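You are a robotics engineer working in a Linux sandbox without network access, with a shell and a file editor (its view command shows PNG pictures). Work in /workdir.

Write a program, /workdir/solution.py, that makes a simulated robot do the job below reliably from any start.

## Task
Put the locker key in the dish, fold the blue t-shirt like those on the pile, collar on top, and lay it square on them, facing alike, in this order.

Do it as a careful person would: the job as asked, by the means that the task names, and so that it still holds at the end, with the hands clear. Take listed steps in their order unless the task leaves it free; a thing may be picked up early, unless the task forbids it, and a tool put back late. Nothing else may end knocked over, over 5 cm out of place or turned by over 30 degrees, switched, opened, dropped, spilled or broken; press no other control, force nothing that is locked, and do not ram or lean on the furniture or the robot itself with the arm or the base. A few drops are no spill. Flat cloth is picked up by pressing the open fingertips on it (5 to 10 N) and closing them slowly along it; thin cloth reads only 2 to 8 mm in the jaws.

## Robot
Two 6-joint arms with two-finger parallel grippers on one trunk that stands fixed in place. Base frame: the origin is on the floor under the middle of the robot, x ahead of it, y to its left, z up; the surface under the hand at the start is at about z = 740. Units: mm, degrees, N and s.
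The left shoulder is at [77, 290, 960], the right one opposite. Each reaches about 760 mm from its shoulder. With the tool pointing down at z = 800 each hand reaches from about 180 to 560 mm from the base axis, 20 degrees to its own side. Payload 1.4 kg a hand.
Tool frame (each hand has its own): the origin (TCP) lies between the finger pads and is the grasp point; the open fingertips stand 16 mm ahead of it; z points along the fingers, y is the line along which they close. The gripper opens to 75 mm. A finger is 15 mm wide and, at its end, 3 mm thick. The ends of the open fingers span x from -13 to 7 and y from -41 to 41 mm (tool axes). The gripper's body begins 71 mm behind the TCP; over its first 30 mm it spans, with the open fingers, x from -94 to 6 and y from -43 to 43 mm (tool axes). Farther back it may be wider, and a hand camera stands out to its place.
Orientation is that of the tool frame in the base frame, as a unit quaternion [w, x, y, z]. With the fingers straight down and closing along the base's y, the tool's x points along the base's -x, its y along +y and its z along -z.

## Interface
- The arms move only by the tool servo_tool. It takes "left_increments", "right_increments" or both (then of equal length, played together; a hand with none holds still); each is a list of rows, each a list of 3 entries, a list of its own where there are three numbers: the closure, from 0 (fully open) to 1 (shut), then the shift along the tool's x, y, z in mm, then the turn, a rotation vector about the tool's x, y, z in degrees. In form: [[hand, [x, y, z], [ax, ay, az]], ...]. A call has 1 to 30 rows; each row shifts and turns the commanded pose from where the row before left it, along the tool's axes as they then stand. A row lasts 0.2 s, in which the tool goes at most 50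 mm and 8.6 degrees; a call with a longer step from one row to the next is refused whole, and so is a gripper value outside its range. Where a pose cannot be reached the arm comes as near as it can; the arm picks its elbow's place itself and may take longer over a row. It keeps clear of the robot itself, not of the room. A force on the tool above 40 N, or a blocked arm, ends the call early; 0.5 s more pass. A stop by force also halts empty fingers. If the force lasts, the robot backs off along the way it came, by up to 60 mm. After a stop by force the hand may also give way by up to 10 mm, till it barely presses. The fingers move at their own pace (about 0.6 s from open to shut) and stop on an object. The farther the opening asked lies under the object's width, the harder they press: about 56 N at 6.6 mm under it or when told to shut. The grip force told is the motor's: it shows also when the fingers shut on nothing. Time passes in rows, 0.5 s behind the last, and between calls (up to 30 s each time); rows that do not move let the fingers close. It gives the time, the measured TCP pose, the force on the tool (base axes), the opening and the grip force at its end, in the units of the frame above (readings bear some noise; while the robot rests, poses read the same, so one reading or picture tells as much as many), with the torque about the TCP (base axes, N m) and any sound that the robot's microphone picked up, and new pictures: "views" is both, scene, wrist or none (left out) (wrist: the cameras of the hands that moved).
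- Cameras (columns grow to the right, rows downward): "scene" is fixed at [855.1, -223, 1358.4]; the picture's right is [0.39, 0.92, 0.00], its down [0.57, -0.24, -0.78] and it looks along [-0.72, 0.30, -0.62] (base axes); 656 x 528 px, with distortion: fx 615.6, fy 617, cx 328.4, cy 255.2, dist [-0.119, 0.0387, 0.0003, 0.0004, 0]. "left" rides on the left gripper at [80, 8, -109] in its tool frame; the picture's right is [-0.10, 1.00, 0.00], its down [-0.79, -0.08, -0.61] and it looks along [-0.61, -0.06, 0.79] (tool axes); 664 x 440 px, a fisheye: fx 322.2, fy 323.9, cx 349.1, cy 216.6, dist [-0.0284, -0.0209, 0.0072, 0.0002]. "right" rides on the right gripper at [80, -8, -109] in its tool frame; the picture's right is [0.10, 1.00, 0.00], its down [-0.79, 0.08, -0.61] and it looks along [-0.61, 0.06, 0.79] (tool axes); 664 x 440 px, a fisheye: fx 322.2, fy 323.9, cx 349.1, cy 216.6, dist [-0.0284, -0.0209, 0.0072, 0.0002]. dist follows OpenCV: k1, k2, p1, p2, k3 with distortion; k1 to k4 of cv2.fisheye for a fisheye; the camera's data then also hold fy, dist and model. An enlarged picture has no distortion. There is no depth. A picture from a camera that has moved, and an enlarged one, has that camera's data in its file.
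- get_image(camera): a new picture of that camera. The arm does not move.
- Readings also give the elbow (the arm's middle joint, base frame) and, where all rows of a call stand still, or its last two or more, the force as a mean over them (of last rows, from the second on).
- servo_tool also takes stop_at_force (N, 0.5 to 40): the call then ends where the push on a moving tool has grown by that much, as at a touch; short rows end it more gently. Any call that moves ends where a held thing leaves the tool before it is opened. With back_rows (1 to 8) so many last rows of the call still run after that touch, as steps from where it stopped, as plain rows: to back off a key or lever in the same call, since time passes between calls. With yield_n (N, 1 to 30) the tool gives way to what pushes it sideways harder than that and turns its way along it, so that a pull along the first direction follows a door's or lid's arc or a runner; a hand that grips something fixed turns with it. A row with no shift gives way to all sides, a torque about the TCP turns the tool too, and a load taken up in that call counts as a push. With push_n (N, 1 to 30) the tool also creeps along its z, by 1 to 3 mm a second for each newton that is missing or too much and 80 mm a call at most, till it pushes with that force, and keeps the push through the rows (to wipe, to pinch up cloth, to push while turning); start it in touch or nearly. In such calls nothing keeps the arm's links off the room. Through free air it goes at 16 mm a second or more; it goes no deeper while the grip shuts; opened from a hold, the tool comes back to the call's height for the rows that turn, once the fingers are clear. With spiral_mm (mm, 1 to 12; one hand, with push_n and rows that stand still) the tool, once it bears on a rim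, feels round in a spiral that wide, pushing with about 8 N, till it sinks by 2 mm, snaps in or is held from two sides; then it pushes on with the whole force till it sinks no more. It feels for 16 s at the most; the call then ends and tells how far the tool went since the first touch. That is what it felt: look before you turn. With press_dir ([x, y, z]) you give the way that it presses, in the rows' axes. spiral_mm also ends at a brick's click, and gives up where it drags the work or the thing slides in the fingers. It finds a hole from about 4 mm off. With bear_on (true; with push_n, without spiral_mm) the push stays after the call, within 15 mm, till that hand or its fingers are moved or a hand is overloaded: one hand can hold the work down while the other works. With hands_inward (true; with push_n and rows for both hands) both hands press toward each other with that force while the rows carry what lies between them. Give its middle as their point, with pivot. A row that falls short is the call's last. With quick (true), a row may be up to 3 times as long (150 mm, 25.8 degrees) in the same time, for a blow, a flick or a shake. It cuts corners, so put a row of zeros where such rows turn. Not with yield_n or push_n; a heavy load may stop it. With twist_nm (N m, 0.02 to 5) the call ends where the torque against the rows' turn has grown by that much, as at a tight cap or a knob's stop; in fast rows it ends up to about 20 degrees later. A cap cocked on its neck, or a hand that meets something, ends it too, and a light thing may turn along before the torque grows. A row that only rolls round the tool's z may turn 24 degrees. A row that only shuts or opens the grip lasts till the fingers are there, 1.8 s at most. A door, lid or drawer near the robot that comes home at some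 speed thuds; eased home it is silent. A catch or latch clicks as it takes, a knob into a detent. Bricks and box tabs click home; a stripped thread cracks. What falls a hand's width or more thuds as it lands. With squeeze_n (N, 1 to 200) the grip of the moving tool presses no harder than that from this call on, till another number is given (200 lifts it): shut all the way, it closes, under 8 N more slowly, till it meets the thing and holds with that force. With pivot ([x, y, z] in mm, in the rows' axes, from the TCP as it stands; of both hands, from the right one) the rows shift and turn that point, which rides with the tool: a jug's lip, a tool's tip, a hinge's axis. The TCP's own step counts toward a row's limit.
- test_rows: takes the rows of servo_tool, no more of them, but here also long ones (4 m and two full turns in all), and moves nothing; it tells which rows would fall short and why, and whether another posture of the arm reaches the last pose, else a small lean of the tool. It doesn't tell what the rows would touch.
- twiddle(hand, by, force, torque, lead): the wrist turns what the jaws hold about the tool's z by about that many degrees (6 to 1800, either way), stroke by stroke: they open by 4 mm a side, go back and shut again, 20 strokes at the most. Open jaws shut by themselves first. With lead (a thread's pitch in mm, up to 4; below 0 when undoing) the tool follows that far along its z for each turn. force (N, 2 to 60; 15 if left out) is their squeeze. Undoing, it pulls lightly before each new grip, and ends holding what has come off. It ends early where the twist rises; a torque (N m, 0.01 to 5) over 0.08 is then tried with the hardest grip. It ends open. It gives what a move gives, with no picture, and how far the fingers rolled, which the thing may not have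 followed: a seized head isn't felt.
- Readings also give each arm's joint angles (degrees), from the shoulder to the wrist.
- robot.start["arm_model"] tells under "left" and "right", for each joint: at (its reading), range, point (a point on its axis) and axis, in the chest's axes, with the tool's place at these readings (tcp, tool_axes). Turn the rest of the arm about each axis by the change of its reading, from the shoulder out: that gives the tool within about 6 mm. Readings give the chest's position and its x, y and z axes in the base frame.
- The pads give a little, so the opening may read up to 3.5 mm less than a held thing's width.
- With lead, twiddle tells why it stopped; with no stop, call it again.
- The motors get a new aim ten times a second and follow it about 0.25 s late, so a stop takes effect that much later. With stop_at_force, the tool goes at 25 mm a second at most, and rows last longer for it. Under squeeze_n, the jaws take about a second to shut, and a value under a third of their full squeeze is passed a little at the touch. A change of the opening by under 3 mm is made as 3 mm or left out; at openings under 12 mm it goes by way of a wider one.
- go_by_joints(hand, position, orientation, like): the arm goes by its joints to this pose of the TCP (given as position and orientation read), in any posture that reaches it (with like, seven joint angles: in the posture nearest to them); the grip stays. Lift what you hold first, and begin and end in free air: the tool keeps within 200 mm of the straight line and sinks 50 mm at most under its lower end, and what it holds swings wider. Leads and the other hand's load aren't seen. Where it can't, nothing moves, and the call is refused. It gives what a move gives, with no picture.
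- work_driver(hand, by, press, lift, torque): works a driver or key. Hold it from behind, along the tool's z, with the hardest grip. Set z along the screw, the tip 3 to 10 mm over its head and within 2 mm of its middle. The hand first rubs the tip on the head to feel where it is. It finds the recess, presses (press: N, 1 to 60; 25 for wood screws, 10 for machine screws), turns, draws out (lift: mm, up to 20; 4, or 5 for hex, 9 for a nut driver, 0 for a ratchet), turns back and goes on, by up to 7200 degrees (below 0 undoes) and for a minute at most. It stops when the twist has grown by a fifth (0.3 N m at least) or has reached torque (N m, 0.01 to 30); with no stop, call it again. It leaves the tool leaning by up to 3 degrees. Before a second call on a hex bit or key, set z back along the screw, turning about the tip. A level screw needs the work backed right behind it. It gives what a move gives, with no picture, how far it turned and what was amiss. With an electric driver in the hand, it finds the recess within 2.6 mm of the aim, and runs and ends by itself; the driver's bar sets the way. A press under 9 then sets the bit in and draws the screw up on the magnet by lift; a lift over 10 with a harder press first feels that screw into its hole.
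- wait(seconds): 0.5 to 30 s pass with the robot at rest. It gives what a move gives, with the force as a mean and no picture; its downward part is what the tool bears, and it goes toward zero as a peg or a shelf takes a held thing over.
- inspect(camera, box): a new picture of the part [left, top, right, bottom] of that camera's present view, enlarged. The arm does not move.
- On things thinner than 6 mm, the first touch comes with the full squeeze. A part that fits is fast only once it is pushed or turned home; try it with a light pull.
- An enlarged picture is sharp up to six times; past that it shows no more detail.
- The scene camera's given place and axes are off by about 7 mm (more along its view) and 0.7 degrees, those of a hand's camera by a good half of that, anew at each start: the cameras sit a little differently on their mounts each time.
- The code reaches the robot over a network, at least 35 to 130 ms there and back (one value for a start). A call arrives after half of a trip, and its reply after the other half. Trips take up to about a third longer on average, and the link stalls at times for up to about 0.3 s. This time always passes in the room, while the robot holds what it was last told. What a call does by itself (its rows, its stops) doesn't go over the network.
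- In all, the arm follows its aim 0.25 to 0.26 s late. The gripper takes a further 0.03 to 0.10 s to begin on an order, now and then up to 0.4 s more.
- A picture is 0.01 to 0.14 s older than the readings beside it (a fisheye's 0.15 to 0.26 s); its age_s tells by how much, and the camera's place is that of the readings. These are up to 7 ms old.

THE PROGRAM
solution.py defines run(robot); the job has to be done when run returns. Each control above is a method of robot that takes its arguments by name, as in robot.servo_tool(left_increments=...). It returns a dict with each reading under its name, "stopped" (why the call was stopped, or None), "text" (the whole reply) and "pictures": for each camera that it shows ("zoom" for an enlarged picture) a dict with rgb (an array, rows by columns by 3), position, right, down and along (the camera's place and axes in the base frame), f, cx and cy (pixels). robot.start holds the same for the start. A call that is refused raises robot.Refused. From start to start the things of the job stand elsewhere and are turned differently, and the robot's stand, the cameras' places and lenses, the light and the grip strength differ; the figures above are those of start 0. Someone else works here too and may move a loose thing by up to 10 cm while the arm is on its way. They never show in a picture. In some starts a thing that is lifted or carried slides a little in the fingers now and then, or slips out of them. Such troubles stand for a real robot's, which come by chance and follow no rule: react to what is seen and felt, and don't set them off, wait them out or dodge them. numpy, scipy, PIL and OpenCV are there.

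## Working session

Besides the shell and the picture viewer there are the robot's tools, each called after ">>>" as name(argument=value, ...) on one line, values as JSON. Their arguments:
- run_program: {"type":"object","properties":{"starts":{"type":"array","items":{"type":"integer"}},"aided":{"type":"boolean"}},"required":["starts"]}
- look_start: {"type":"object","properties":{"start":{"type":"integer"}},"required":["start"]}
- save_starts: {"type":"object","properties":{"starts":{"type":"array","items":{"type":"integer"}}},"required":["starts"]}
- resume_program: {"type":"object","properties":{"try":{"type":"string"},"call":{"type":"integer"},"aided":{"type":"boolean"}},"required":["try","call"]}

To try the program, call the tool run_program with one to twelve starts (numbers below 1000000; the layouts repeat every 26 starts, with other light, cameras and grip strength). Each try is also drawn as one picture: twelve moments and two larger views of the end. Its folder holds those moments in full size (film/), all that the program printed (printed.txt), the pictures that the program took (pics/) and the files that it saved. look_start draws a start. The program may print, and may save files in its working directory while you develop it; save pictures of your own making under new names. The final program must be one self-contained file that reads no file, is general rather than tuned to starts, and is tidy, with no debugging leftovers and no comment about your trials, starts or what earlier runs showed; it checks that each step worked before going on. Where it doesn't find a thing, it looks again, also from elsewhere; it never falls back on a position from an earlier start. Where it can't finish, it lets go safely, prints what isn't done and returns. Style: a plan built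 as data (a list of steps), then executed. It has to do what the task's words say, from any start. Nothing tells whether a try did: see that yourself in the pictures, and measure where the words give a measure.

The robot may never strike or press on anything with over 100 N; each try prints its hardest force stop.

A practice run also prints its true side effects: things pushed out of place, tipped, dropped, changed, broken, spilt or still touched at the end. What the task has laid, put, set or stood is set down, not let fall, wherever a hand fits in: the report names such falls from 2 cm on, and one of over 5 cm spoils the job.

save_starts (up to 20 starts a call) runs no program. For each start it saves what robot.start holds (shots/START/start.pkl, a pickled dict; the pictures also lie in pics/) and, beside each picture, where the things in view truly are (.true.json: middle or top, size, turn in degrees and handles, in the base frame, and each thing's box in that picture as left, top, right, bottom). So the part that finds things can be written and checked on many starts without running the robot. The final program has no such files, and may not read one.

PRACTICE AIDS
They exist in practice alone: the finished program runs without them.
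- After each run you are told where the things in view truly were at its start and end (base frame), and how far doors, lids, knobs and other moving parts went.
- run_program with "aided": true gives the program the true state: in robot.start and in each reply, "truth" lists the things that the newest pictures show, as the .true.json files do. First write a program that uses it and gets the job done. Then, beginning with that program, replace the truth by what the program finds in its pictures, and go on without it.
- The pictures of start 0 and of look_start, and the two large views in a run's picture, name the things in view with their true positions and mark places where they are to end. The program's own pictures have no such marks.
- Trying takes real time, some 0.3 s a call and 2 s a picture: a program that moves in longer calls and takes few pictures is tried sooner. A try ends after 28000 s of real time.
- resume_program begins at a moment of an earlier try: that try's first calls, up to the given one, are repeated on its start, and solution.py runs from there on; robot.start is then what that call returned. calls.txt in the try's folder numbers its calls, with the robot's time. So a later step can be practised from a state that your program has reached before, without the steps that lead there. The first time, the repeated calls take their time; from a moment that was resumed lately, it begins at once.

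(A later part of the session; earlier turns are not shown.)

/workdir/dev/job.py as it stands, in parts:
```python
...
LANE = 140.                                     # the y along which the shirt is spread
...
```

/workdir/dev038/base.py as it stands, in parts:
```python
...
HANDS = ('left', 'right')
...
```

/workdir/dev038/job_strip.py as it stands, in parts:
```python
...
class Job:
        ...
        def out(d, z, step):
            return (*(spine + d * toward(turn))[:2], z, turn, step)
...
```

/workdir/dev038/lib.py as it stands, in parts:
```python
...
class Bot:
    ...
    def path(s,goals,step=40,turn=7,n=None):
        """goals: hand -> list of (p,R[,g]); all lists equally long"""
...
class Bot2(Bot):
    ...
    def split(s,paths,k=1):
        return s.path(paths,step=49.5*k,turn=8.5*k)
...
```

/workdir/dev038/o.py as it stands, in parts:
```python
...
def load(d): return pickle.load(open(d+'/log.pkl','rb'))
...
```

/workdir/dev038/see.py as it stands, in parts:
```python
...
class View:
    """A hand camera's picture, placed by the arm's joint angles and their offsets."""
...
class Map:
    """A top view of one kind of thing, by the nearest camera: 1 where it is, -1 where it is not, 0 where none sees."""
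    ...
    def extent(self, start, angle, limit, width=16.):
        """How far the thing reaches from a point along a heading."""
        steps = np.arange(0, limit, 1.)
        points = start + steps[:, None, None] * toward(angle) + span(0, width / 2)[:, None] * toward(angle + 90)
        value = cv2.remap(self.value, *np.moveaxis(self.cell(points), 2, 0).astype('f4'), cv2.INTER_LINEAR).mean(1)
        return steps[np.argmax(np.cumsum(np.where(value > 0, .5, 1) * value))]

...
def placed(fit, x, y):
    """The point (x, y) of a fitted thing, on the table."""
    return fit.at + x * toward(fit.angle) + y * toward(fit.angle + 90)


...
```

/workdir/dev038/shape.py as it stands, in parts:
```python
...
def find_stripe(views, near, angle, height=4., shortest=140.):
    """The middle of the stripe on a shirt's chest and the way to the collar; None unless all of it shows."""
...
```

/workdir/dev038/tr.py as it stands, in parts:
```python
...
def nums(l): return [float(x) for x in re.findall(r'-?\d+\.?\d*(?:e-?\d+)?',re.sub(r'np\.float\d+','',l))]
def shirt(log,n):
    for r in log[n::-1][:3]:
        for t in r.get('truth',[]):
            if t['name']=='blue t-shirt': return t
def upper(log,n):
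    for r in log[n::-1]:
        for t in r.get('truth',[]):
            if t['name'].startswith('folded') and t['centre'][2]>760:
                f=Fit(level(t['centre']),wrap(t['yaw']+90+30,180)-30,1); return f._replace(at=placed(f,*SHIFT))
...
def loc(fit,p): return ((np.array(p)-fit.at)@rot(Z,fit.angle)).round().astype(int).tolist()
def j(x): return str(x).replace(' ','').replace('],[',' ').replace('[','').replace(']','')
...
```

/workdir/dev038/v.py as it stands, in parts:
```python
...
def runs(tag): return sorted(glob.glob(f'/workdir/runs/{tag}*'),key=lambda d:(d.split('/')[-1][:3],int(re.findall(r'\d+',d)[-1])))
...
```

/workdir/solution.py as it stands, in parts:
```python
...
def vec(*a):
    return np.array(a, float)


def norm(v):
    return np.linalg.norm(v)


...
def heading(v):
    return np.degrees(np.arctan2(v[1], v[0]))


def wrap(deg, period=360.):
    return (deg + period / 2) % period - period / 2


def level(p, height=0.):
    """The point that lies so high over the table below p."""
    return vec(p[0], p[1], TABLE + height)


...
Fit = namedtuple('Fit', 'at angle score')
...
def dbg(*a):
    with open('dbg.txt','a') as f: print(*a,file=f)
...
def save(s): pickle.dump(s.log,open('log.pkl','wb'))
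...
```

```bash
cd /workdir && python3 dev/tr.py 052 hm | cut -c1-120; cat dev/e16.py dev/e17.py; python3 dev/o.py 052_1254+1256+1266+1253+1261+1264+1267+1259 4 400 "(280,760,-590,-110)" laid0:r
```

```text
1253 mark [-57, 1] 1.4
1253 half hem 190,241 176,-228 neck 203,-3 box -123,241 -135,-238
1254 mark [-52, -2] 1.4
1254 half hem 213,223 158,-198 neck 219,-1 box -100,247 -128,-229
1255 mark [-67, -10] -1.3
1255 half hem 167,267 153,-202 neck 231,20 box -117,263 -115,-213
1256 mark [-55, -1] 1.1
1256 half hem 217,217 164,-235 neck 211,-4 box -108,246 -140,-233
1259 mark [-54, -21] 0.1
1259 half hem 165,243 154,-185 neck 217,31 box -124,262 -123,-216
1260 mark [-57, -4] -0.1
1260 half hem 205,236 163,-164 neck 218,5 box -108,246 -109,-230
1261 mark [-46, 9] 0.7
1261 half hem 202,218 132,-205 neck 211,4 box -108,250 -143,-225
1264 mark [-57, -13] -0.5
1264 half hem 191,252 164,-199 neck 220,21 box -106,259 -120,-221
1265 mark [-60, -4] 1.4
1265 half hem 207,246 219,-236 neck 219,-5 box -108,237 -108,-250
1266 mark [-59, -14] 0.1
1266 half hem 192,250 205,-222 neck 206,1 box -120,239 -123,-234
1267 mark [-67, -7] 0.6
1267 half hem 164,239 79,-174 neck 218,12 box -124,261 -138,-220
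1276 mark [-62, 3] 0.8
1276 half hem 190,229 117,-206 neck 213,15 box -115,252 -133,-228

V={'ease':.6}
def vary(): pass
def zoom(job): pass
def nums(l): return [float(x) for x in re.findall(r'-?\d+\.?\d*(?:e-?\d+)?',re.sub(r'np\.float\d+','',l))]
class Replay:
    def __init__(s,robot,log,n0,n1): s.r,s.log,s.n,s.n1=robot,log,n0,n1; s.start=log[n0]; s.Refused=robot.Refused
    def servo_tool(s,**k):
        if s.n<s.n1:
            s.n+=1; return dict(s.log[s.n])
        return s.r.servo_tool(**k)
    def test_rows(s,**k):
        return s.r.test_rows(**k) if s.n>=s.n1 else {'text':''}
    def __getattr__(s,k): return getattr(s.r,k)
def restore(robot,src,upto):
    log=pickle.load(open('/workdir/runs/%s/log.pkl'%src,'rb')); D={}; step=None
    for l in open('/workdir/runs/%s/dbg.txt'%src):
        if l[0]=='#': n=int(l[1:].split()[0])
        if l.startswith('=='):
            step=l.split()[1]
            if step=='fold_onto_pile': n0=n
        if l.startswith('survey'): front=nums(l)[0]
        if step=='fold_onto_pile':
            if l.startswith('pile') and 'pile' not in D: D['pile']=nums(l)
            if l.startswith('gaps'): D['gaps']=n
            if l.startswith('close'): D['close']=n
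    job=Job(Replay(robot,log,n0,D[upto])); a=job.arms; a.offsets=log[-1]['offsets']; job.front=front
    for h in HANDS: a.take_up(h)
    a.command=dict(log[n0]['cmd']); p=D['pile']; job.pile=Fit(vec(*p[:3]),p[3],1.)
    job.half=Fit(vec(max(331,front+40),LANE,TABLE),-5.,1.)
    return job
K=[0]
def snap(job,box=None,name=''):
    r=job.arms.robot.r
    im=(r.inspect(camera='scene',box=box)['pictures']['zoom'] if box else r.get_image(camera='scene')['pictures']['scene'])['rgb']
    cv2.imwrite('s%02d%s.png'%(K[0],name),im[...,::-1]); K[0]+=1
def final(job):
    job.arms.move(right=CORNERS['right'])
    snap(job,name='end'); job.arms.resync()
    job.look(right=sighting('right', placed(job.pile, -20, 0) + 60 * Z, job.pile.angle, 400.)); dbg('laid ',0)
    save(job.arms)
def run(robot):
    global PULL,LAYING,PINCH_INSET
    V.update(OPT)
    job=restore(robot,V.get('src','038_start1260'),V.get('upto','close'))
    PINCH_INSET=V.get('inset',10); PULL=V.get('pull',4.5); LAYING=V.get('lay',LAYING)
    carry=job.carry; n=[0]
    def staged(**ways):
        n[0]+=1
        if n[0]==3:
            for i in range(V.get('stages',0)):
                carry(**{h:w[:1] for h,w in ways.items()}); snap(job); ways={h:w[1:] for h,w in ways.items()}
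        carry(**ways)
        if n[0]==1: dbg('leans',[round(norm(w.lean)) for w in job.arms.way.values()])
        if n[0]==2: snap(job); dbg('leans',[round(norm(w.lean)) for w in job.arms.way.values()])
    job.carry=staged
    job.fold_onto_pile(); job.arms.move(left=CORNERS['left']); final(job)
missing /workdir/runs/052_start1267 laid0:r
```

View /workdir/view/s.png

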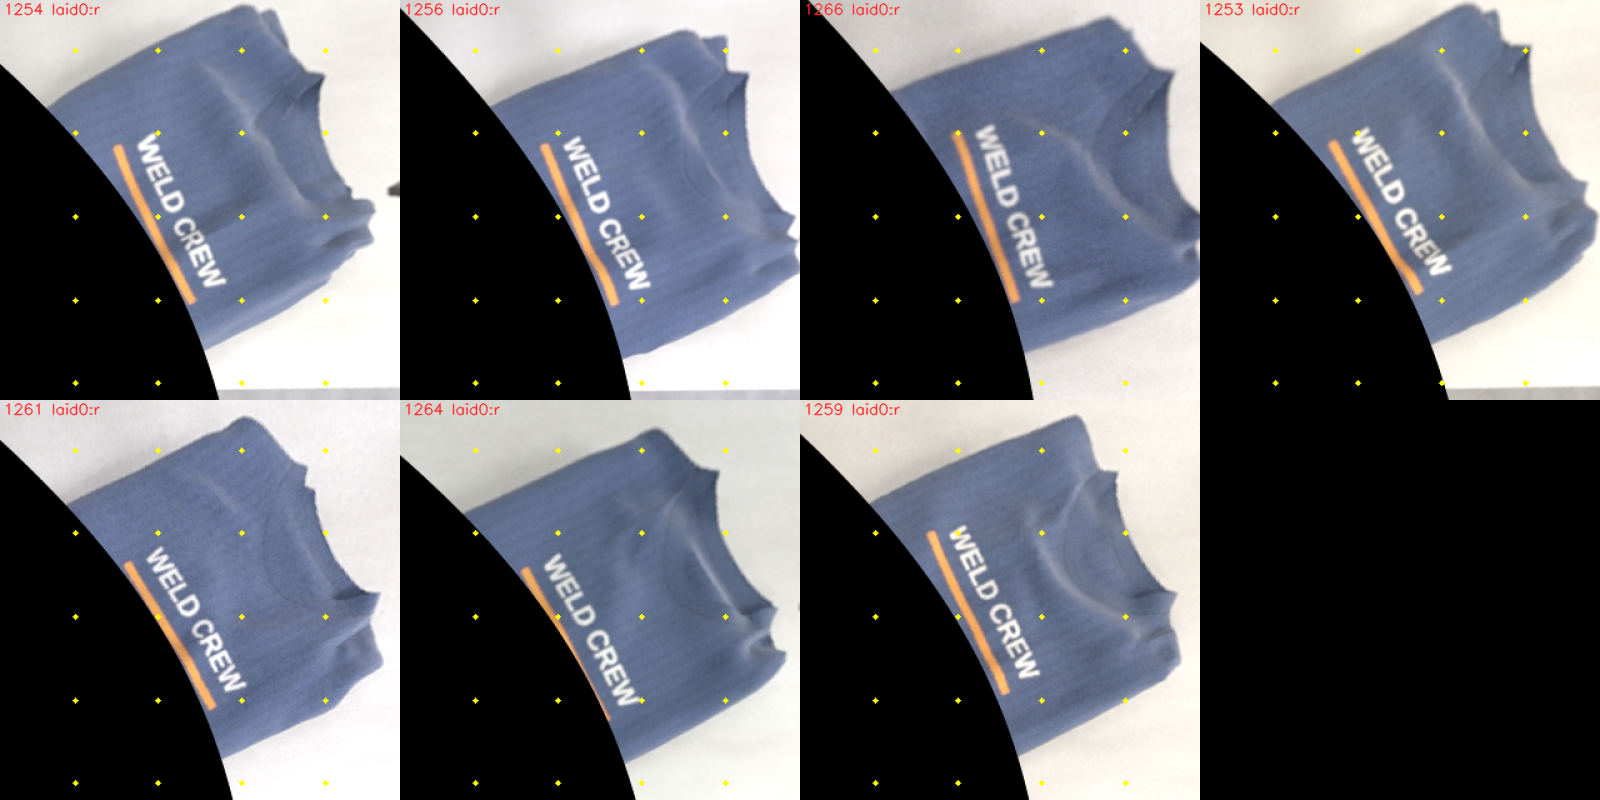

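```bash
cd /workdir && for t in 044 045 046 047 048 049 050 051 052; do for d in $(ls -d runs/${t}_start* 2>/dev/null| head -1); do echo $t $(ls -d runs/${t}_start* | wc -l) $(grep -E 'stripe._replace\(angle|line = placed' $d/solution.py | tr -s ' ' | tr '\n' ' '); done; done; cat > /tmp/hs.py <<'E'
import sys; sys.path.insert(0,'/workdir/dev')
from tr import *
rows=[]
for tag in sys.argv[1].split(','):
  for d in runs(tag):
    try: log=load(d)
    except Exception: continue
    D={}
    for l in open(d+'/dbg.txt'):
        if l[0]=='#': n=int(l[1:].split()[0])
        for k in ('flat','half ','close','reach'):
            if l.startswith(k) and k not in D: D[k]=(n,nums(l))
    if len(D)<4: continue
    t=shirt(log,D['half '][0]); f=shirt(log,D['flat'][0])
    if not t or not f: continue
    oc=np.array(t['own_corners']); neck=np.array(t['neck']); ang=D['reach'][1][2]
    fr=Fit(level(neck),ang,1)
    fo=np.array(f['own_corners']); fa=heading(np.array(f['neck'])-fo[:2].mean(0)); hemang=wrap(heading(fo[0]-fo[1])-90,180)
    c=D['close'][1]; skew=heading(vec(*c[5:8])-vec(*c[:3]))-D['half '][1][5]
    rows.append([int(d.split('/')[-1][:3]),int(d.split('start')[-1]),loc(fr,oc[0])[0],loc(fr,oc[1])[0],skew,D['reach'][1][0],D['flat'][1][3],fa,hemang,D['flat'][1][0],D['flat'][1][1],*D['flat'][1][5:7],norm(np.array(f['neck'])-fo[:2].mean(0)),D['flat'][1][4],ang])
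R=np.array(rows); np.save('/tmp/hs.npy',R)
print('run st hemL hemR skew back flatang trueaxis hemang x y reachL reachR len score ang'); print(R[-12:]); print(len(R),R.mean(0)); print(R.std(0))
for t in np.unique(R[:,0]): print(t,R[R[:,0]==t].mean(0)[2:9])
E
python3 /tmp/hs.py 044,045,046,047,048,049,050,051,052
```

```text
044 1 stripe = stripe._replace(angle=.8 __pycache__ dev dev038 pics runs shots solution.py start0 view stripe.angle + .3) line = placed(stripe, -133, 0)
045 1 stripe = stripe._replace(angle=.8 __pycache__ dev dev038 pics runs shots solution.py start0 view stripe.angle + .3) line = placed(stripe, -133, 0)
046 1 stripe = stripe._replace(angle=.8 __pycache__ dev dev038 pics runs shots solution.py start0 view stripe.angle + .3) line = placed(stripe, -133, 0)
047 12 stripe = stripe._replace(angle=.8 __pycache__ dev dev038 pics runs shots solution.py start0 view stripe.angle + .3) line = placed(stripe, -133, 0)
048 1 stripe = stripe._replace(angle=.8 __pycache__ dev dev038 pics runs shots solution.py start0 view stripe.angle + .3) line = placed(stripe, -133, 0)
049 1 stripe = stripe._replace(angle=.8 __pycache__ dev dev038 pics runs shots solution.py start0 view stripe.angle + .3) line = placed(stripe, -133, 0)
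050 1 stripe = stripe._replace(angle=.8 __pycache__ dev dev038 pics runs shots solution.py start0 view stripe.angle + .3) line = placed(stripe, -133, 0)
051 12 stripe = stripe._replace(angle=.8 __pycache__ dev dev038 pics runs shots solution.py start0 view stripe.angle + .3) line = placed(stripe, -133, 0)
052 12 stripe = stripe._replace(angle=.8 __pycache__ dev dev038 pics runs shots solution.py start0 view stripe.angle + .3) line = placed(stripe, -133, 0)
run st hemL hemR skew back flatang trueaxis hemang x y reachL reachR len score ang
[[  52.  1253.   -16.   -25.    -1.4  127.5   -2.6   -7.1    3.7  597.6  120.4  232.   227.   404.6  172.4   -6. ]
 [  52.  1254.     5.   -71.     6.6  133.5    6.3    6.4    1.   608.5  162.9  237.   215.   406.   175.5   -1.3]
 [  52.  1255.   -63.   -79.     2.1  142.     5.3    4.     0.8  588.1  138.8  231.   209.   406.   154.4   -3.4]
 [  52.  1256.    -3.   -37.    -0.5  127.5    3.5    4.2    4.5  603.5  145.   238.   219.   424.   174.6   -5.9]
 [  52.  1259.   -34.   -81.     9.1  146.5    3.5   -0.3   -1.1  598.3  128.3  233.   186.   404.5  176.7    0.3]
 [  52.  1260.    -9.   -58.     2.   132.5    4.8    4.1    1.5  621.4  156.4  234.   218.   423.1  172.    -3.6]
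 [  52.  1261.    -6.   -81.     4.4  142.     3.3   -2.9   -1.3  592.8  134.9  232.   214.   412.5  166.7   -2.7]
 [  52.  1264.   -23.   -62.     4.1  130.5    5.1    4.6    4.2  604.6  156.1  228.   220.   397.4  165.5   -0. ]
 [  52.  1265.   -13.     2.    -0.8  115.5    2.8    1.3    1.1  610.7  129.7  249.   218.   418.2  181.5   -6.6]
 [  52.  1266.    -6.    -8.     1.9  117.     5.7    5.2    3.8  631.4  141.2  234.   207.   395.7  166.9   -2.8]
 [  52.  1267.   -54.  -139.     3.7  158.5    1.8    2.1   -0.3  595.7  153.9  224.   231.   422.4  156.2   -3.1]
 [  52.  1276.   -19.   -99.     4.3  143.     0.9   -0.1    0.2  600.4  129.   230.   219.   403.   170.    -2.7]]
36 [  50.  1261.6  -35.2  -51.2    0.5  132.7    3.8    1.2    1.1  604.1  140.1  238.3  216.1  407.6  172.3   -4.6]
[ 2.2  7.9 34.2 32.7  3.8  9.4  2.1  3.5  1.6 15.1 13.9  7.1 11.6 13.5  7.5  2.4]
47.0 [-43.6 -39.5  -1.1 130.5   4.1   0.7   0.7]
51.0 [-42.1 -52.5  -0.4 132.9   4.    1.1   1.2]
52.0 [-20.1 -61.5   3.  134.7   3.4   1.8   1.5]
```

```bash
cd /workdir && python3 - <<'E'
import numpy as np, itertools
np.set_printoptions(precision=2,suppress=True,linewidth=160)
R=np.load('/tmp/hs.npy'); N='run st hemL hemR skew back flatang trueaxis hemang x y reachL reachR len score ang'.split()
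C={n:R[:,i] for i,n in enumerate(N)}; C['dh']=C['hemL']-C['hemR']; C['mh']=(C['hemL']+C['hemR'])/2
for tgt in ('dh','skew','mh','back'):
    print(tgt,'sd',C[tgt].std().round(1),{n:round(float(np.corrcoef(C[n],C[tgt])[0,1]),2) for n in 'skew back flatang trueaxis hemang x y reachL reachR len score'.split()})
print(np.c_[C['run'],C['st'],C['dh'],C['mh'],C['skew'],C['flatang'],C['trueaxis'],C['hemang']][np.argsort(C['st'],kind='stable')].round(0).astype(int).tolist())
E
python3 dev/o.py 052_1254+1259+1261+1267+1276+1253+1265+1266 4 400 "(250,900,-220,500)" flat:l
```

```text
dh sd 39.0 {'skew': 0.77, 'back': 0.44, 'flatang': 0.0, 'trueaxis': 0.27, 'hemang': 0.14, 'x': 0.21, 'y': 0.44, 'reachL': -0.68, 'reachR': 0.19, 'len': -0.01, 'score': -0.23}
skew sd 3.8 {'skew': 1.0, 'back': 0.22, 'flatang': 0.18, 'trueaxis': 0.45, 'hemang': 0.06, 'x': 0.22, 'y': 0.37, 'reachL': -0.56, 'reachR': -0.18, 'len': 0.02, 'score': -0.23}
mh sd 27.2 {'skew': 0.23, 'back': -0.8, 'flatang': 0.1, 'trueaxis': 0.39, 'hemang': 0.52, 'x': 0.64, 'y': 0.08, 'reachL': 0.05, 'reachR': 0.12, 'len': 0.19, 'score': 0.17}
back sd 9.4 {'skew': 0.22, 'back': 1.0, 'flatang': -0.11, 'trueaxis': -0.19, 'hemang': -0.41, 'x': -0.46, 'y': 0.18, 'reachL': -0.43, 'reachR': 0.05, 'len': -0.11, 'score': -0.33}
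[[47, 1249, -8, -88, -6, 3, -4, 0], [51, 1249, -10, -86, -4, 2, 0, 1], [47, 1251, -53, -90, -1, 4, -4, -3], [51, 1251, 67, -96, 3, 6, 1, 0], [47, 1252, 28, -29, -2, 6, 3, 3], [51, 1252, 47, -48, -1, -1, -4, 2], [52, 1253, 9, -20, -1, -3, -7, 4], [52, 1254, 76, -33, 7, 6, 6, 1], [52, 1255, 16, -71, 2, 5, 4, 1], [52, 1256, 34, -20, 0, 4, 4, 5], [47, 1257, -47, -64, -7, 4, -1, 0], [51, 1257, -77, -68, -7, 4, -2, 0], [47, 1258, 24, -18, 4, 2, 2, 4], [51, 1258, 1, -28, -2, 3, 1, 2], [52, 1259, 47, -58, 9, 4, 0, -1], [47, 1260, 1, -34, 2, 7, 9, 0], [51, 1260, 25, -24, 2, 6, 8, 3], [52, 1260, 49, -34, 2, 5, 4, 2], [52, 1261, 75, -44, 4, 3, -3, -1], [47, 1262, 41, -12, 1, 4, 1, 0], [51, 1262, 2, -20, -1, 5, 3, 0], [47, 1263, -57, -56, -6, 3, -1, 1], [51, 1263, 15, -60, 0, 5, 1, 1], [52, 1264, 39, -42, 4, 5, 5, 4], [52, 1265, -15, -6, -1, 3, 1, 1], [52, 1266, 2, -7, 2, 6, 5, 4], [52, 1267, 85, -96, 4, 2, 2, 0], [47, 1268, -15, -32, -2, 6, 2, 0], [51, 1268, 19, -34, 0, 2, -2, 0], [47, 1270, 36, -3, 6, 4, 3, 2], [51, 1270, 47, -10, 7, 6, 6, 1], [47, 1274, -14, -11, -2, 4, 0, 1], [51, 1274, -33, -28, -1, 3, 2, 1], [47, 1276, 15, -62, 0, 2, -2, 1], [51, 1276, 22, -67, -1, 6, -1, 1], [52, 1276, 80, -59, 4, 1, 0, 0]]
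```

View /workdir/view/s.png

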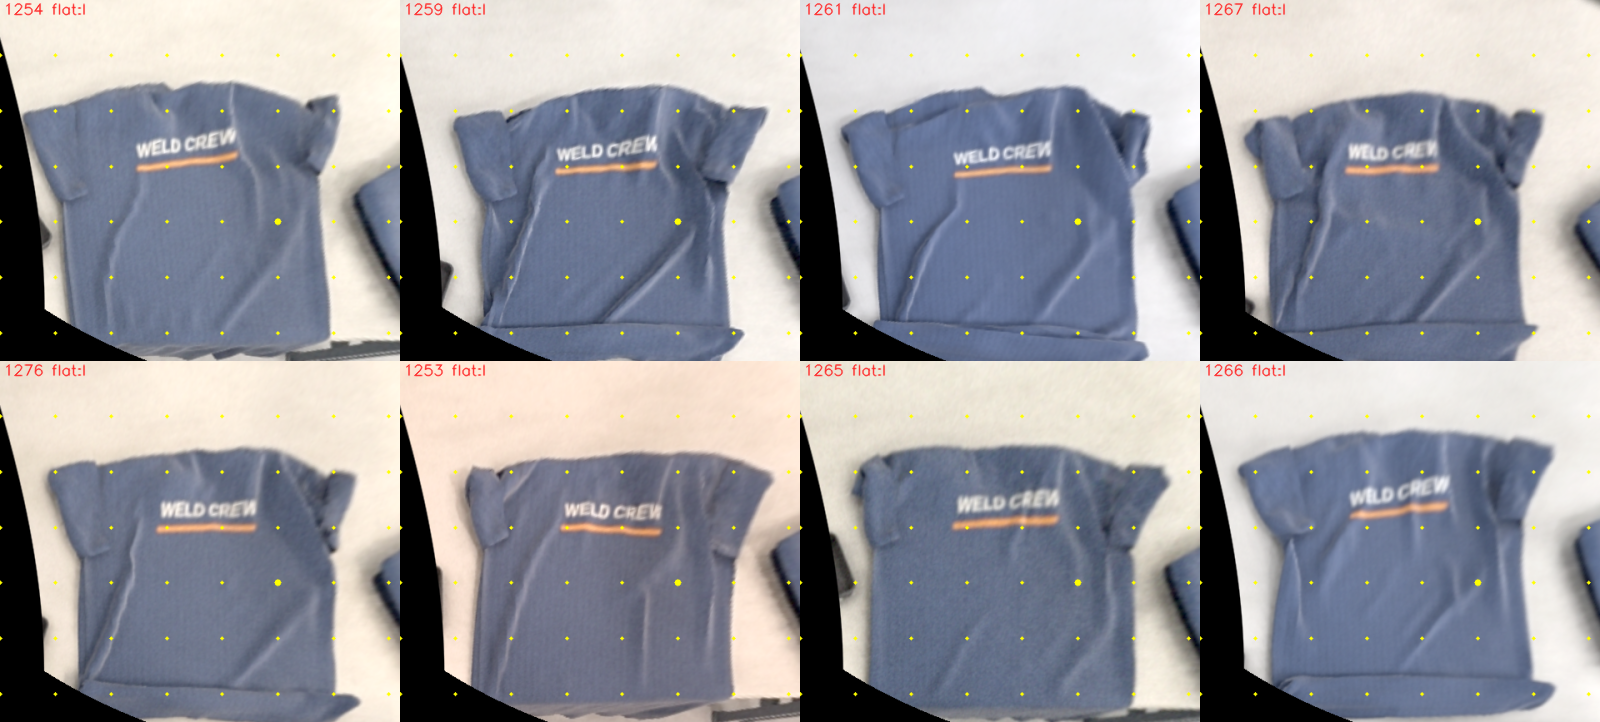

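```bash
cd /workdir && for t in 036 037 038 039 040 041 042 043; do for d in $(ls -d runs/${t}_start* 2>/dev/null| head -1); do echo "$t $(ls -d runs/${t}_start* | wc -l) $(grep -E 'stripe._replace\(angle|line = placed' $d/solution.py | tr -s ' ' | tr '\n' ' ')"; done; done; sed -i "s/for k in ('flat','half ','close','reach')/for k in ('flat','half ','close','reach','survey')/; s/len(D)<4/len(D)<5/; s/D\['flat'\]\[1\]\[4\],ang\]/D['flat'][1][4],ang,D['survey'][1][0]]/" /tmp/hs.py; python3 /tmp/hs.py 037,038,039,047,051,052 | tail -6; cat > /tmp/hr.py <<'E'
import numpy as np, itertools
np.set_printoptions(precision=2,suppress=True,linewidth=160)
R=np.load('/tmp/hs.npy'); N='run st hemL hemR skew back flatang trueaxis hemang x y reachL reachR len score ang front'.split()
C={n:R[:,i] for i,n in enumerate(N)}; C['dh']=C['hemL']-C['hemR']; C['mh']=(C['hemL']+C['hemR'])/2
C['asym']=C['reachL']-C['reachR']; C['wide']=C['reachL']+C['reachR']
def loo(t,fs):
    A=np.c_[np.ones(len(R)),*[C[f]-C[f].mean() for f in fs]]; b=np.linalg.lstsq(A,C[t],rcond=None)[0]; H=A@np.linalg.pinv(A); e=(C[t]-A@b)/(1-np.diag(H)); return e.std(),b
F='flatang x y reachL reachR score front'.split()
print({f:C[f].mean().round(1) for f in F})
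for t in ('dh','skew','mh','back'):
    print(t,C[t].mean().round(1),C[t].std().round(1))
    for k in (1,2,3):
        s,fs=min((loo(t,fs)[0],fs) for fs in itertools.combinations(F,k)); print('   ',round(s,1),fs,loo(t,fs)[1])
E
python3 /tmp/hr.py
```

```text
036 12  stripe = stripe._replace(angle=.8 * stripe.angle + .3)  line = placed(stripe, -131, 0) 
037 12  stripe = stripe._replace(angle=.8 * stripe.angle + .3)  line = placed(stripe, -131, 0) 
038 12  stripe = stripe._replace(angle=.8 * stripe.angle + .3)  line = placed(stripe, -133, 0) 
039 1  stripe = stripe._replace(angle=.8 * stripe.angle + .3)  line = placed(stripe, -133, 0) 
040 1  stripe = stripe._replace(angle=.8 * stripe.angle + .3)  line = placed(stripe, -133, 0) 
041 1  stripe = stripe._replace(angle=.8 * stripe.angle + .3)  line = placed(stripe, -133, 0) 
042 1  stripe = stripe._replace(angle=.8 * stripe.angle + .3)  line = placed(stripe, -133, 0) 
043 1  stripe = stripe._replace(angle=.8 * stripe.angle + .3)  line = placed(stripe, -133, 0) 
[ 6.3  7.8 37.4 29.6  3.8  8.8  1.8  3.5  1.7 14.7 12.9  6.6 12.2 14.   7.4  2.4 52.1]
37.0 [-27.2 -50.7   1.6 134.4   4.4   1.8   1.6]
38.0 [-56.  -43.7  -1.3 132.4   4.1   1.7   1.4]
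47.0 [-43.6 -39.5  -1.1 130.5   4.1   0.7   0.7]
51.0 [-42.1 -52.5  -0.4 132.9   4.    1.1   1.2]
52.0 [-20.1 -61.5   3.  134.7   3.4   1.8   1.5]
{'flatang': np.float64(4.0), 'x': np.float64(602.8), 'y': np.float64(140.0), 'reachL': np.float64(238.2), 'reachR': np.float64(217.5), 'score': np.float64(170.8), 'front': np.float64(253.9)}
dh 11.6 38.5
    30.8 ('reachL',) [11.59 -3.7 ]
    28.2 ('x', 'reachL') [11.59  0.88 -3.72]
    27.0 ('x', 'reachL', 'score') [11.59  0.83 -4.9   1.62]
skew 0.4 3.8
    3.2 ('reachL',) [ 0.35 -0.32]
    3.0 ('x', 'reachL') [ 0.35  0.09 -0.32]
    3.0 ('x', 'reachL', 'reachR') [ 0.35  0.09 -0.34 -0.06]
mh -43.8 27.7
    23.1 ('x',) [-43.76   1.14]
    23.1 ('x', 'front') [-43.76   1.21   0.07]
    23.1 ('x', 'reachR', 'front') [-43.76   1.22   0.33   0.09]
back 132.9 8.8
    8.2 ('x',) [132.94  -0.26]
    7.8 ('x', 'reachL') [132.94  -0.26  -0.45]
    7.7 ('x', 'reachL', 'front') [132.94  -0.29  -0.45  -0.03]
```

```bash
cd /workdir && cat > /tmp/hf.py <<'E'
import sys; sys.path.insert(0,'/workdir/dev')
from tr import *
R=np.load('/tmp/hs.npy'); out=[]
for r in R:
    d='/workdir/runs/%03d_start%d'%(r[0],r[1]); log=load(d)
    for l in open(d+'/dbg.txt'):
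        if l[0]=='#': n=int(l[1:].split()[0])
        if l.startswith('flat'): break
    views=[View(log[n],h,log[-1]['offsets'][h]) for h in HANDS]
    stripe,top=find_stripe(views, vec(600, LANE, 0), 0., shortest=100.),Map(views)
    f={'sa':stripe.angle}; fr=stripe._replace(angle=4.)
    for x in (-100,-133,-180,-230):
        for s,nm in ((1,'L'),(-1,'R')): f['%s%d'%(nm,-x)]=top.extent(placed(fr,x,0),4+90*s,290,30)
    for y in (-170,-110,0,110,170): f['F%d'%y]=top.extent(placed(fr,0,y),4,260,30)
    out.append(f)
pickle.dump(out,open('/tmp/hf.pkl','wb'))
E
python3 /tmp/hf.py; cat > /tmp/hr2.py <<'E'
exec(open('/tmp/hr.py').read().split("F='flat")[0])
import pickle
O=pickle.load(open('/tmp/hf.pkl','rb'))
for k in O[0]: C[k]=np.array([o[k] for o in O])
C['used']=C['flatang']
F=list(O[0])+['x','y','score','front']
print({f:(int(C[f].mean()),int(C[f].std())) for f in F})
# angle that would have been right, by hem and by skew
C['a_h']=C['flatang']+C['dh']/15.4; C['a_s']=C['flatang']+C['skew']/1.3
for t in ('a_h','a_s','mh','back'):
    print(t,C[t].mean().round(1),C[t].std().round(1), 'now',(C[t]-C['flatang']).std().round(1))
    for k in (1,2,3,4):
        s,fs=min((loo(t,fs)[0],fs) for fs in itertools.combinations(F,k)); print('   ',round(s,2),fs,loo(t,fs)[1])
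E
python3 /tmp/hr2.py
```

```text
Traceback (most recent call last):
  File "/tmp/hf.py", line 10, in <module>
    stripe,top=find_stripe(views, vec(600, LANE, 0), 0., shortest=100.),Map(views)
                                           ^^^^
NameError: name 'LANE' is not defined
Traceback (most recent call last):
  File "/tmp/hr2.py", line 3, in <module>
    O=pickle.load(open('/tmp/hf.pkl','rb'))
                  ~~~~^^^^^^^^^^^^^^^^^^^^
FileNotFoundError: [Errno 2] No such file or directory: '/tmp/hf.pkl'
```

```bash
cd /workdir && sed -i 's/LANE/140./' /tmp/hf.py && python3 /tmp/hf.py; python3 /tmp/hr2.py
```

```text
{'sa': (4, 2), 'L100': (235, 7), 'R100': (217, 15), 'L133': (238, 8), 'R133': (217, 12), 'L180': (241, 9), 'R180': (217, 12), 'L230': (244, 12), 'R230': (216, 12), 'F-170': (105, 12), 'F-110': (124, 12), 'F0': (129, 10), 'F110': (131, 11), 'F170': (120, 11), 'x': (602, 14), 'y': (140, 12), 'score': (170, 7), 'front': (253, 52)}
a_h 4.7 3.1 now 2.5
    1.98 ('L180',) [ 4.73 -0.27]
    1.74 ('L180', 'x') [ 4.73 -0.26  0.07]
    1.69 ('L180', 'F170', 'x') [ 4.73 -0.27  0.04  0.06]
    1.64 ('L133', 'F-170', 'F170', 'front') [ 4.73 -0.3  -0.1   0.05 -0.01]
a_s 4.2 3.6 now 2.9
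    2.53 ('L180',) [ 4.25 -0.3 ]
    2.32 ('L180', 'x') [ 4.25 -0.28  0.08]
    2.23 ('L180', 'F170', 'x') [ 4.25 -0.3   0.06  0.07]
    2.18 ('R100', 'L180', 'F170', 'x') [ 4.25 -0.04 -0.3   0.07  0.08]
mh -43.8 27.7 now 27.5
    23.09 ('x',) [-43.76   1.14]
    18.61 ('F110', 'x') [-43.76   1.12   1.17]
    17.17 ('F110', 'x', 'front') [-43.76   1.27   1.32   0.15]
    16.96 ('R230', 'F110', 'x', 'front') [-43.76   0.33   1.2    1.3    0.17]
back 132.9 8.8 now 9.2
    8.18 ('x',) [132.94  -0.26]
    7.52 ('F170', 'x') [132.94  -0.3   -0.25]
    7.35 ('F110', 'x', 'front') [132.94  -0.3   -0.32  -0.05]
    7.13 ('F110', 'x', 'y', 'front') [132.94  -0.32  -0.35   0.17  -0.05]
```

```bash
cd /workdir && cat dev/ph.py | head -20; cat > dev/en.py <<'E'
import sys; sys.path.insert(0,'/workdir/dev')
from tr import *
for d in runs(sys.argv[1]):
    log=load(d); name=d.split('start')[-1]; n=len(log)-1
    ks=[k for k in range(n,0,-1) if sum(t['name'].startswith('folded') and t['centre'][2]>760 for t in log[k].get('truth',[]))]
    k=ks[0]; t=shirt(log,k); pile=upper(log,k)
    lo=[x for r in log[::-1] for x in r.get('truth',[]) if x['name'].startswith('folded') and x['centre'][2]<760][0]
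    print(name,'end',n-k,j([loc(pile,p)[:2] for p in t['corners']]),'| neck',j(loc(pile,t['neck'])),'| top',int(t['top_z']-779),'lower',j(loc(pile,lo['centre'])[:2]),round(wrap(lo['yaw']+90-pile.angle,180)))
E
python3 dev/en.py 052
```

```text
import sys; sys.path.insert(0,'/workdir/dev')
from tr import *
for d in runs(sys.argv[1]):
    log=load(d); P=[[t for t in r.get('truth',[]) if t['name'].startswith('folded')] for r in log]
    out=[]
    for z in (769,749):
        Q=[(i,t) for i,p in enumerate(P) for t in p if abs(t['centre'][2]-z)<6]
        if Q: a,b=Q[0][1],Q[-1][1]; out.append('#%d %s %d -> #%d %s %d: %.0f mm %.0f deg'%(Q[0][0],j(a['centre'][:2]),a['yaw'],Q[-1][0]-len(log),j(b['centre'][:2]),b['yaw'],norm(np.subtract(a['centre'],b['centre'])),wrap(b['yaw']-a['yaw'],180)))
    print(d.split('start')[1],' | '.join(out))
1253 end 12 169,140 -164,132 -153,-142 153,-131 | neck 169,11,43 | top 36 lower 2,-9 -6
1254 end 13 175,149 -153,128 -172,-154 155,-134 | neck 178,-19,41 | top 41 lower 5,-13 -7
1255 end 13 138,139 -201,136 -190,-146 144,-130 | neck 158,12,41 | top 40 lower 9,9 -1
1256 end 12 -158,124 -171,-134 153,-140 175,138 | neck 165,-1,43 | top 40 lower 10,-1 -7
1259 end 13 141,141 -183,134 -191,-151 143,-146 | neck 160,2,41 | top 37 lower 5,0 -5
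1260 end 12 154,136 -173,123 -159,-138 141,-133 | neck 162,0,41 | top 42 lower 13,-6 -6
1261 end 12 126,155 -179,155 -175,-145 154,-135 | neck 159,13,41 | top 37 lower -3,-7 -11
1264 end 13 123,133 -197,146 -194,-150 143,-133 | neck 152,-4,41 | top 36 lower 14,1 -5
1265 end 12 -177,151 -162,-137 156,-134 160,156 | neck 157,12,47 | top 38 lower 11,-9 -5
1266 end 12 -155,129 -168,-127 145,-140 175,132 | neck 167,-12,51 | top 46 lower 12,-5 -6
1267 end 12 -166,144 -174,-143 132,-107 130,150 | neck 149,24,47 | top 47 lower 18,18 0
1276 end 12 142,150 -175,138 -170,-145 150,-135 | neck 160,2,41 | top 45 lower 13,-12 -11
```

```bash
cd /workdir && cat > /tmp/tw.py <<'E'
import sys; sys.path.insert(0,'/workdir/dev')
from tr import *
for d in runs(sys.argv[1]):
    log=load(d); s=d.split('start')[-1]+' '; zs=[]
    def rel(n):
        T=[t for t in log[n].get('truth',[]) if t['name'].startswith('folded')]
        u=[t for t in T if t['centre'][2]>760]; l=[t for t in T if t['centre'][2]<760]
        if u and l:
            f=Fit(level(u[0]['centre']),wrap(u[0]['yaw']+120,180)-30,1); return '%d(%s)'%(wrap(l[0]['yaw']-u[0]['yaw'],180),j(loc(f,l[0]['centre'])[:2]))
        return '?'
    first=True
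    for l in open(d+'/dbg.txt'):
        if l[0]=='#': n=int(l[1:].split()[0])
        if l.startswith('pile ') and first: s+=rel(n)+' '; first=False
        if l.startswith('== fold_in'): s+='| '
        if l.startswith('push '): v=nums(l); s+='R' if v[0]<-170 else 'l' if v[1]>0 else 'r'; s+='%d:'%v[3]
        if l.startswith('at '): s+=rel(n)+' '
    print(s)
E
python3 /tmp/tw.py 052
```

```text
1253 ? ? ? ? | R90:? l62:? R17:? 
1254 ? ? ? ? ? | R75:? R43:? l14:? 
1255 ? ? ? | R21:? R14:? l90:? r75:? l21:? 
1256 ? ? ? ? ? | R52:? r36:? l75:? l12:? r52:? 
1259 ? ? ? ? | R62:? l62:? l30:? 
1260 ? ? ? ? ? | R43:? l62:? l12:? r52:? 
1261 ? ? ? ? | R75:? l90:? R30:? 
1264 ? ? ? | R36:? l130:? l52:? l62:? 
1265 ? ? ? ? | R43:? R36:? R36:? 
1266 ? ? ? | R43:? l30:? r43:? 
1267 ? ? ? ? | R12:? R24:? r12:? l90:? r75:? r52:? l90:? l52:? 
1276 ? ? ? ? ? ? ? ? | R14:? R12:? r17:? l43:? l52:? r75:? l12:? r100:? 
```

```bash
cd /workdir && python3 - <<'E'
import sys; sys.path.insert(0,'/workdir/dev')
from tr import *
for d in runs('052_1261+1276+1254+1260+1264'):
    log=load(d); s=''
    for n,r in enumerate(log):
        T=[t for t in r.get('truth',[]) if t['name'].startswith('folded')]
        if T and r.get('pictures'): s+=' #%d'%n+''.join('%s%d'%('U' if t['centre'][2]>760 else 'L',wrap(t['yaw']+120,180)-30) for t in T)
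    print(d[-4:],s)
E
```

```text
1261  #5U9L7 #39U9L7 #67U-65L-65 #69U-65L-65 #71U-65L-65 #80U-65L-65
1276  #5U2L0 #29U2L0 #73U-61L-56 #75U-61L-56 #77U-61L-56 #86U-61L-56
1254  #0U6L3 #5U6L3 #29U6L3 #61U-63L-62 #63U-63L-62 #65U-63L-62 #74U-63L-62
1260  #0U8L6 #5U8L6 #29U8L6 #61U-64L-65 #63U-64L-65 #65U-64L-65 #74U-64L-65
1264  #0U2L-1 #5U2L-1 #41U2L-1 #65U-62L-64 #67U-62L-64 #69U-62L-64 #78U-62L-64
```

```bash
cd /workdir && python3 - <<'E'
import sys; sys.path.insert(0,'/workdir/dev')
from tr import *
for d in runs('052_1261+1276+1254+1260+1264'):
    log=load(d); s=''; last=None
    for n,r in enumerate(log):
        T=[t for t in r.get('truth',[]) if t['name'].startswith('folded')]
        x=''.join('%s%d'%('U' if t['centre'][2]>760 else 'L',wrap(t['yaw']+120,180)-30) for t in T)
        if T and x!=last: s+=' #%d%s'%(n,''.join(k[0] for k in r.get('pictures',{})))+x; last=x
    print(d[-4:],len(log),s)
E
```

```text
1261 137  #5rU9L7 #49U-34L-35 #53U-52L-54 #57U-65L-65 #77L-65U-65 #78U-65L-65 #82L-65U-65 #83U-65L-65 #91L-63U-61 #92L-60U-57 #93L-57U-53 #94L-53U-49 #95L-49U-45 #96L-46U-41 #97L-42U-38 #98L-40U-36 #99U-36L-40 #106U-34L-38 #107U-30L-36 #108U-28L-34 #109U-26L-33 #110L-29U-21 #111L-26U-18 #112L-22U-14 #113L-18U-10 #114L-15U-6 #115U-6L-15 #117L-15U-6 #120L-12U-3 #121L-11U-2 #122L-10U-1 #123L-8U3 #124U3L-8
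1276 179  #5lU2L0 #39U-23L-23 #43U-44L-42 #47U-47L-44 #51U-50L-46 #55U-59L-54 #59U-60L-55 #63U-61L-56 #83L-56U-61 #84U-61L-56 #88L-56U-61 #89U-61L-56 #98U-60L-56 #99U-56L-54 #109U-55L-52 #110U-54L-52 #113L-52U-54 #117L-52U-53 #118L-48U-49 #119U-49L-48 #125U-44L-45 #126U-40L-43 #127U-39L-42 #128U-33L-37 #129U-29L-33 #132L-33U-29 #135L-33U-28 #137L-31U-26 #138L-30U-24 #139U-24L-30 #147L-30U-24 #149L-28U-23 #150L-24U-19 #151L-22U-17 #152L-20U-14 #153U-14L-20 #159U-13L-19 #160U-8L-16 #161U-5L-13 #162U-1L-10 #163L-9U1 #164L-5U6 #165L-3U8 #166U8L-3
1254 128  #0srlU6L3 #39U-15L-18 #43U-46L-48 #47U-68L-68 #51L-62U-63 #52U-63L-62 #71L-62U-63 #72U-63L-62 #76L-62U-63 #77U-63L-62 #85U-59L-60 #86U-55L-58 #87L-55U-52 #88L-52U-48 #89L-48U-44 #90L-45U-40 #91L-41U-37 #92L-38U-33 #93U-33L-38 #96L-38U-33 #99L-37U-32 #100L-34U-29 #101L-32U-26 #102L-29U-24 #103L-26U-19 #104L-22U-15 #105L-20U-13 #106U-13L-20 #111U-8L-15 #112U-5L-12 #113U-2L-9
1260 136  #0srlU8L6 #25U8 #28U8L6 #39U-22L-24 #43U-46L-47 #47U-63L-64 #51U-64L-65 #71L-65U-64 #72U-64L-65 #86U-61L-63 #87U-58L-61 #88U-53L-56 #89U-49L-52 #90L-48U-44 #91L-44U-40 #92U-40L-44 #99U-37L-41 #100U-34L-38 #101U-30L-34 #102U-26L-30 #103U-22L-27 #104U-18L-23 #105U-14L-19 #111U-12L-18 #112U-9L-15 #115L-15U-9 #119L-10U-5 #120L-4U1 #121L-3U2 #122L-1U5 #123U5L-1
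1264 141  #0srlU2L-1 #51U-41L-43 #55U-62L-64 #75L-64U-62 #76U-62L-64 #90U-60L-62 #91U-56L-58 #92U-52L-54 #93U-48L-50 #94U-44L-46 #102U-39L-43 #103U-36L-40 #104U-34L-38 #105U-33L-37 #106U-28L-32 #107U-25L-29 #108U-21L-26 #109U-18L-22 #122U-13L-17 #123U-7L-12 #124U-3L-7 #125U2L-2 #126U6L1
```

```bash
cd /workdir && for s in 1261 1264 1276; do grep -B9 -A1 '^STOP' runs/052_start$s/dbg.txt | sed -E 's/ t=[^|]*\| l [^|]*\|/ /; s/np.float64//g' | cut -c1-130; echo; done
```

```text
#94  r [ 317 -319  769] e[10  7  5] F[0 6 3] g0.0  
creep [ 4.7 -0.2  2.8] [-1.2 -0.1  1.4 -1.2 -0.1 -1. ]
#95  r [ 318 -339  769] e[15  6  8] F[2 5 4] g0.0  
creep [4.8 0.4 3.4] [-1.2  0.6  0.8  0.4 -0.7 -0.5]
#96  r [ 321 -358  768] e[20  4 11] F[0 6 7] g0.0  
creep [ 4.6 -0.1  3.2] [-1.3  1.1  0.9  1.  -1.  -0.2]
#97  r [ 325 -377  766] e[25  2 15] F[-1  6 11] g0.0  
creep [ 4.1 -0.6  2.3] [-1.4  1.6  1.2  1.2 -1.4 -0.3]
#98  r [ 327 -385  766] e[27  9 19] F[-3  0  1] g0.0 stopped in row 3 (right hand): the force on the tool passed its limit at 40 N
STOP the arm stopped: stopped in row 3 (right hand): the force on the tool passed its limit at 40 N (the readings are from after t
pushed

#110  r [ 459 -301  939] e[-2 -2 -9] F[-4 -1 -2] g0.0  
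#111  r [ 342 -204 1338] e[ 2  0 -1] F[ 0 -1 -2] g75.0  
pile (array([ 450.2, -484.6,  740. ]), (-16.62491366415747)) Fit(at=array([ 401.6, -476.2,  740. ]), angle=(-17.351059427463664), 
at (array([ 466.1, -482.5,  740. ]), (-18.76783059326328)) (array([ 453.2, -534.3,  740. ]), (0.8839641163202145))
push [-54. 133. -90.  52.] 6.534241984946863 74.53013304816716 [ -6.4 -18.9   0. ]
#112  r [ 489 -282  783] e[3 1 7] F[0 0 2] g0.0  
#113  r [ 484 -283  757] e[1 0 5] F[-4 -1  2] g0.0  
creep [-1.9 -0.8 -2.4] [-0.2  1.1 -0.3  0.2 -0.5 -0.5]
#114  r [ 483 -290  753] e[ 0 14 -9] F[0 1 0] g0.0 stopped in row 3 (right hand): the force on the tool passed its limit at 40 N (
STOP the arm stopped: stopped in row 3 (right hand): the force on the tool passed its limit at 40 N (the readings are from after t
pushed

#139  r [ 508 -281  946] e[-3  0 -8] F[-6 -1 -4] g0.0  
#140  r [ 333 -170 1324] e[0 3 2] F[ 1 -1 -4] g75.0  
pile (array([ 462.4, -436.4,  740. ]), (-25.390088602194396)) Fit(at=array([ 422.9, -433.4,  740. ]), angle=(-18.55497136726096), 
at (array([ 468. , -439.5,  740. ]), (-24.713677345102937)) (array([ 470.5, -357.6,  740. ]), (2.231893243034392))
push [  94. -139.   90.   75.] 0.7556560878986937 -110.97362976482552 [17.2  4.6  0. ]
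#141  r [ 466 -645  791] e[-2  2  8] F[-5  6  1] g0.0  
#142  r [ 470 -650  771] e[ 1 -3 14] F[ 0 -1  2] g0.0  
creep [ 2.2 -2.7  4.6] [ 0.3  1.5 -1.  -0.4  0.6 -0.3]
#143  r [ 472 -637  757] e[ -5 -11  -1] F[ 2 -3  0] g0.0 stopped in row 3 (right hand): the force on the tool passed its limit at 
STOP the arm stopped: stopped in row 3 (right hand): the force on the tool passed its limit at 40 N (the readings are from after t
pushed
```

```bash
cd /workdir && cat >> /tmp/hr2.py <<'E'
C['sx']=C['x']+C['F110']; C['sx2']=C['x']+(C['F110']+C['F-110'])/2
print(C['sx'].mean(),C['sx'].std(),C['sx'].min(),C['sx'].max())
for t,fs in (('a_h',('L180','sx')),('a_s',('L180','sx')),('mh',('sx',)),('back',('sx',)),('mh',('sx2',)),('back',('sx2',))): print(t,fs,loo(t,fs))
ang=4-np.degrees((C['L180']-243)/180)+.055*(C['sx']-734)
print((C['a_h']-ang).mean(),(C['a_h']-ang).std(),(C['a_s']-ang).mean(),(C['a_s']-ang).std(),ang.min(),ang.max())
E
python3 /tmp/hr2.py | tail -8
```

```text
733.9474576271186 18.637754246873428 687.2 771.4
a_h ('L180', 'sx') (np.float64(1.8219765011514688), array([ 4.73, -0.26,  0.05]))
a_s ('L180', 'sx') (np.float64(2.26795392036836), array([ 4.25, -0.28,  0.06]))
mh ('sx',) (np.float64(18.19742656873452), array([-43.76,   1.15]))
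back ('sx',) (np.float64(7.524558472233658), array([132.94,  -0.26]))
mh ('sx2',) (np.float64(19.41243906272682), array([-43.76,   1.21]))
back ('sx2',) (np.float64(7.9937599592356925), array([132.94,  -0.25]))
0.32294478764625856 1.8043617401211949 -0.15794787759813 2.1790796450862118 -2.536007609859602 9.770148292756861
```

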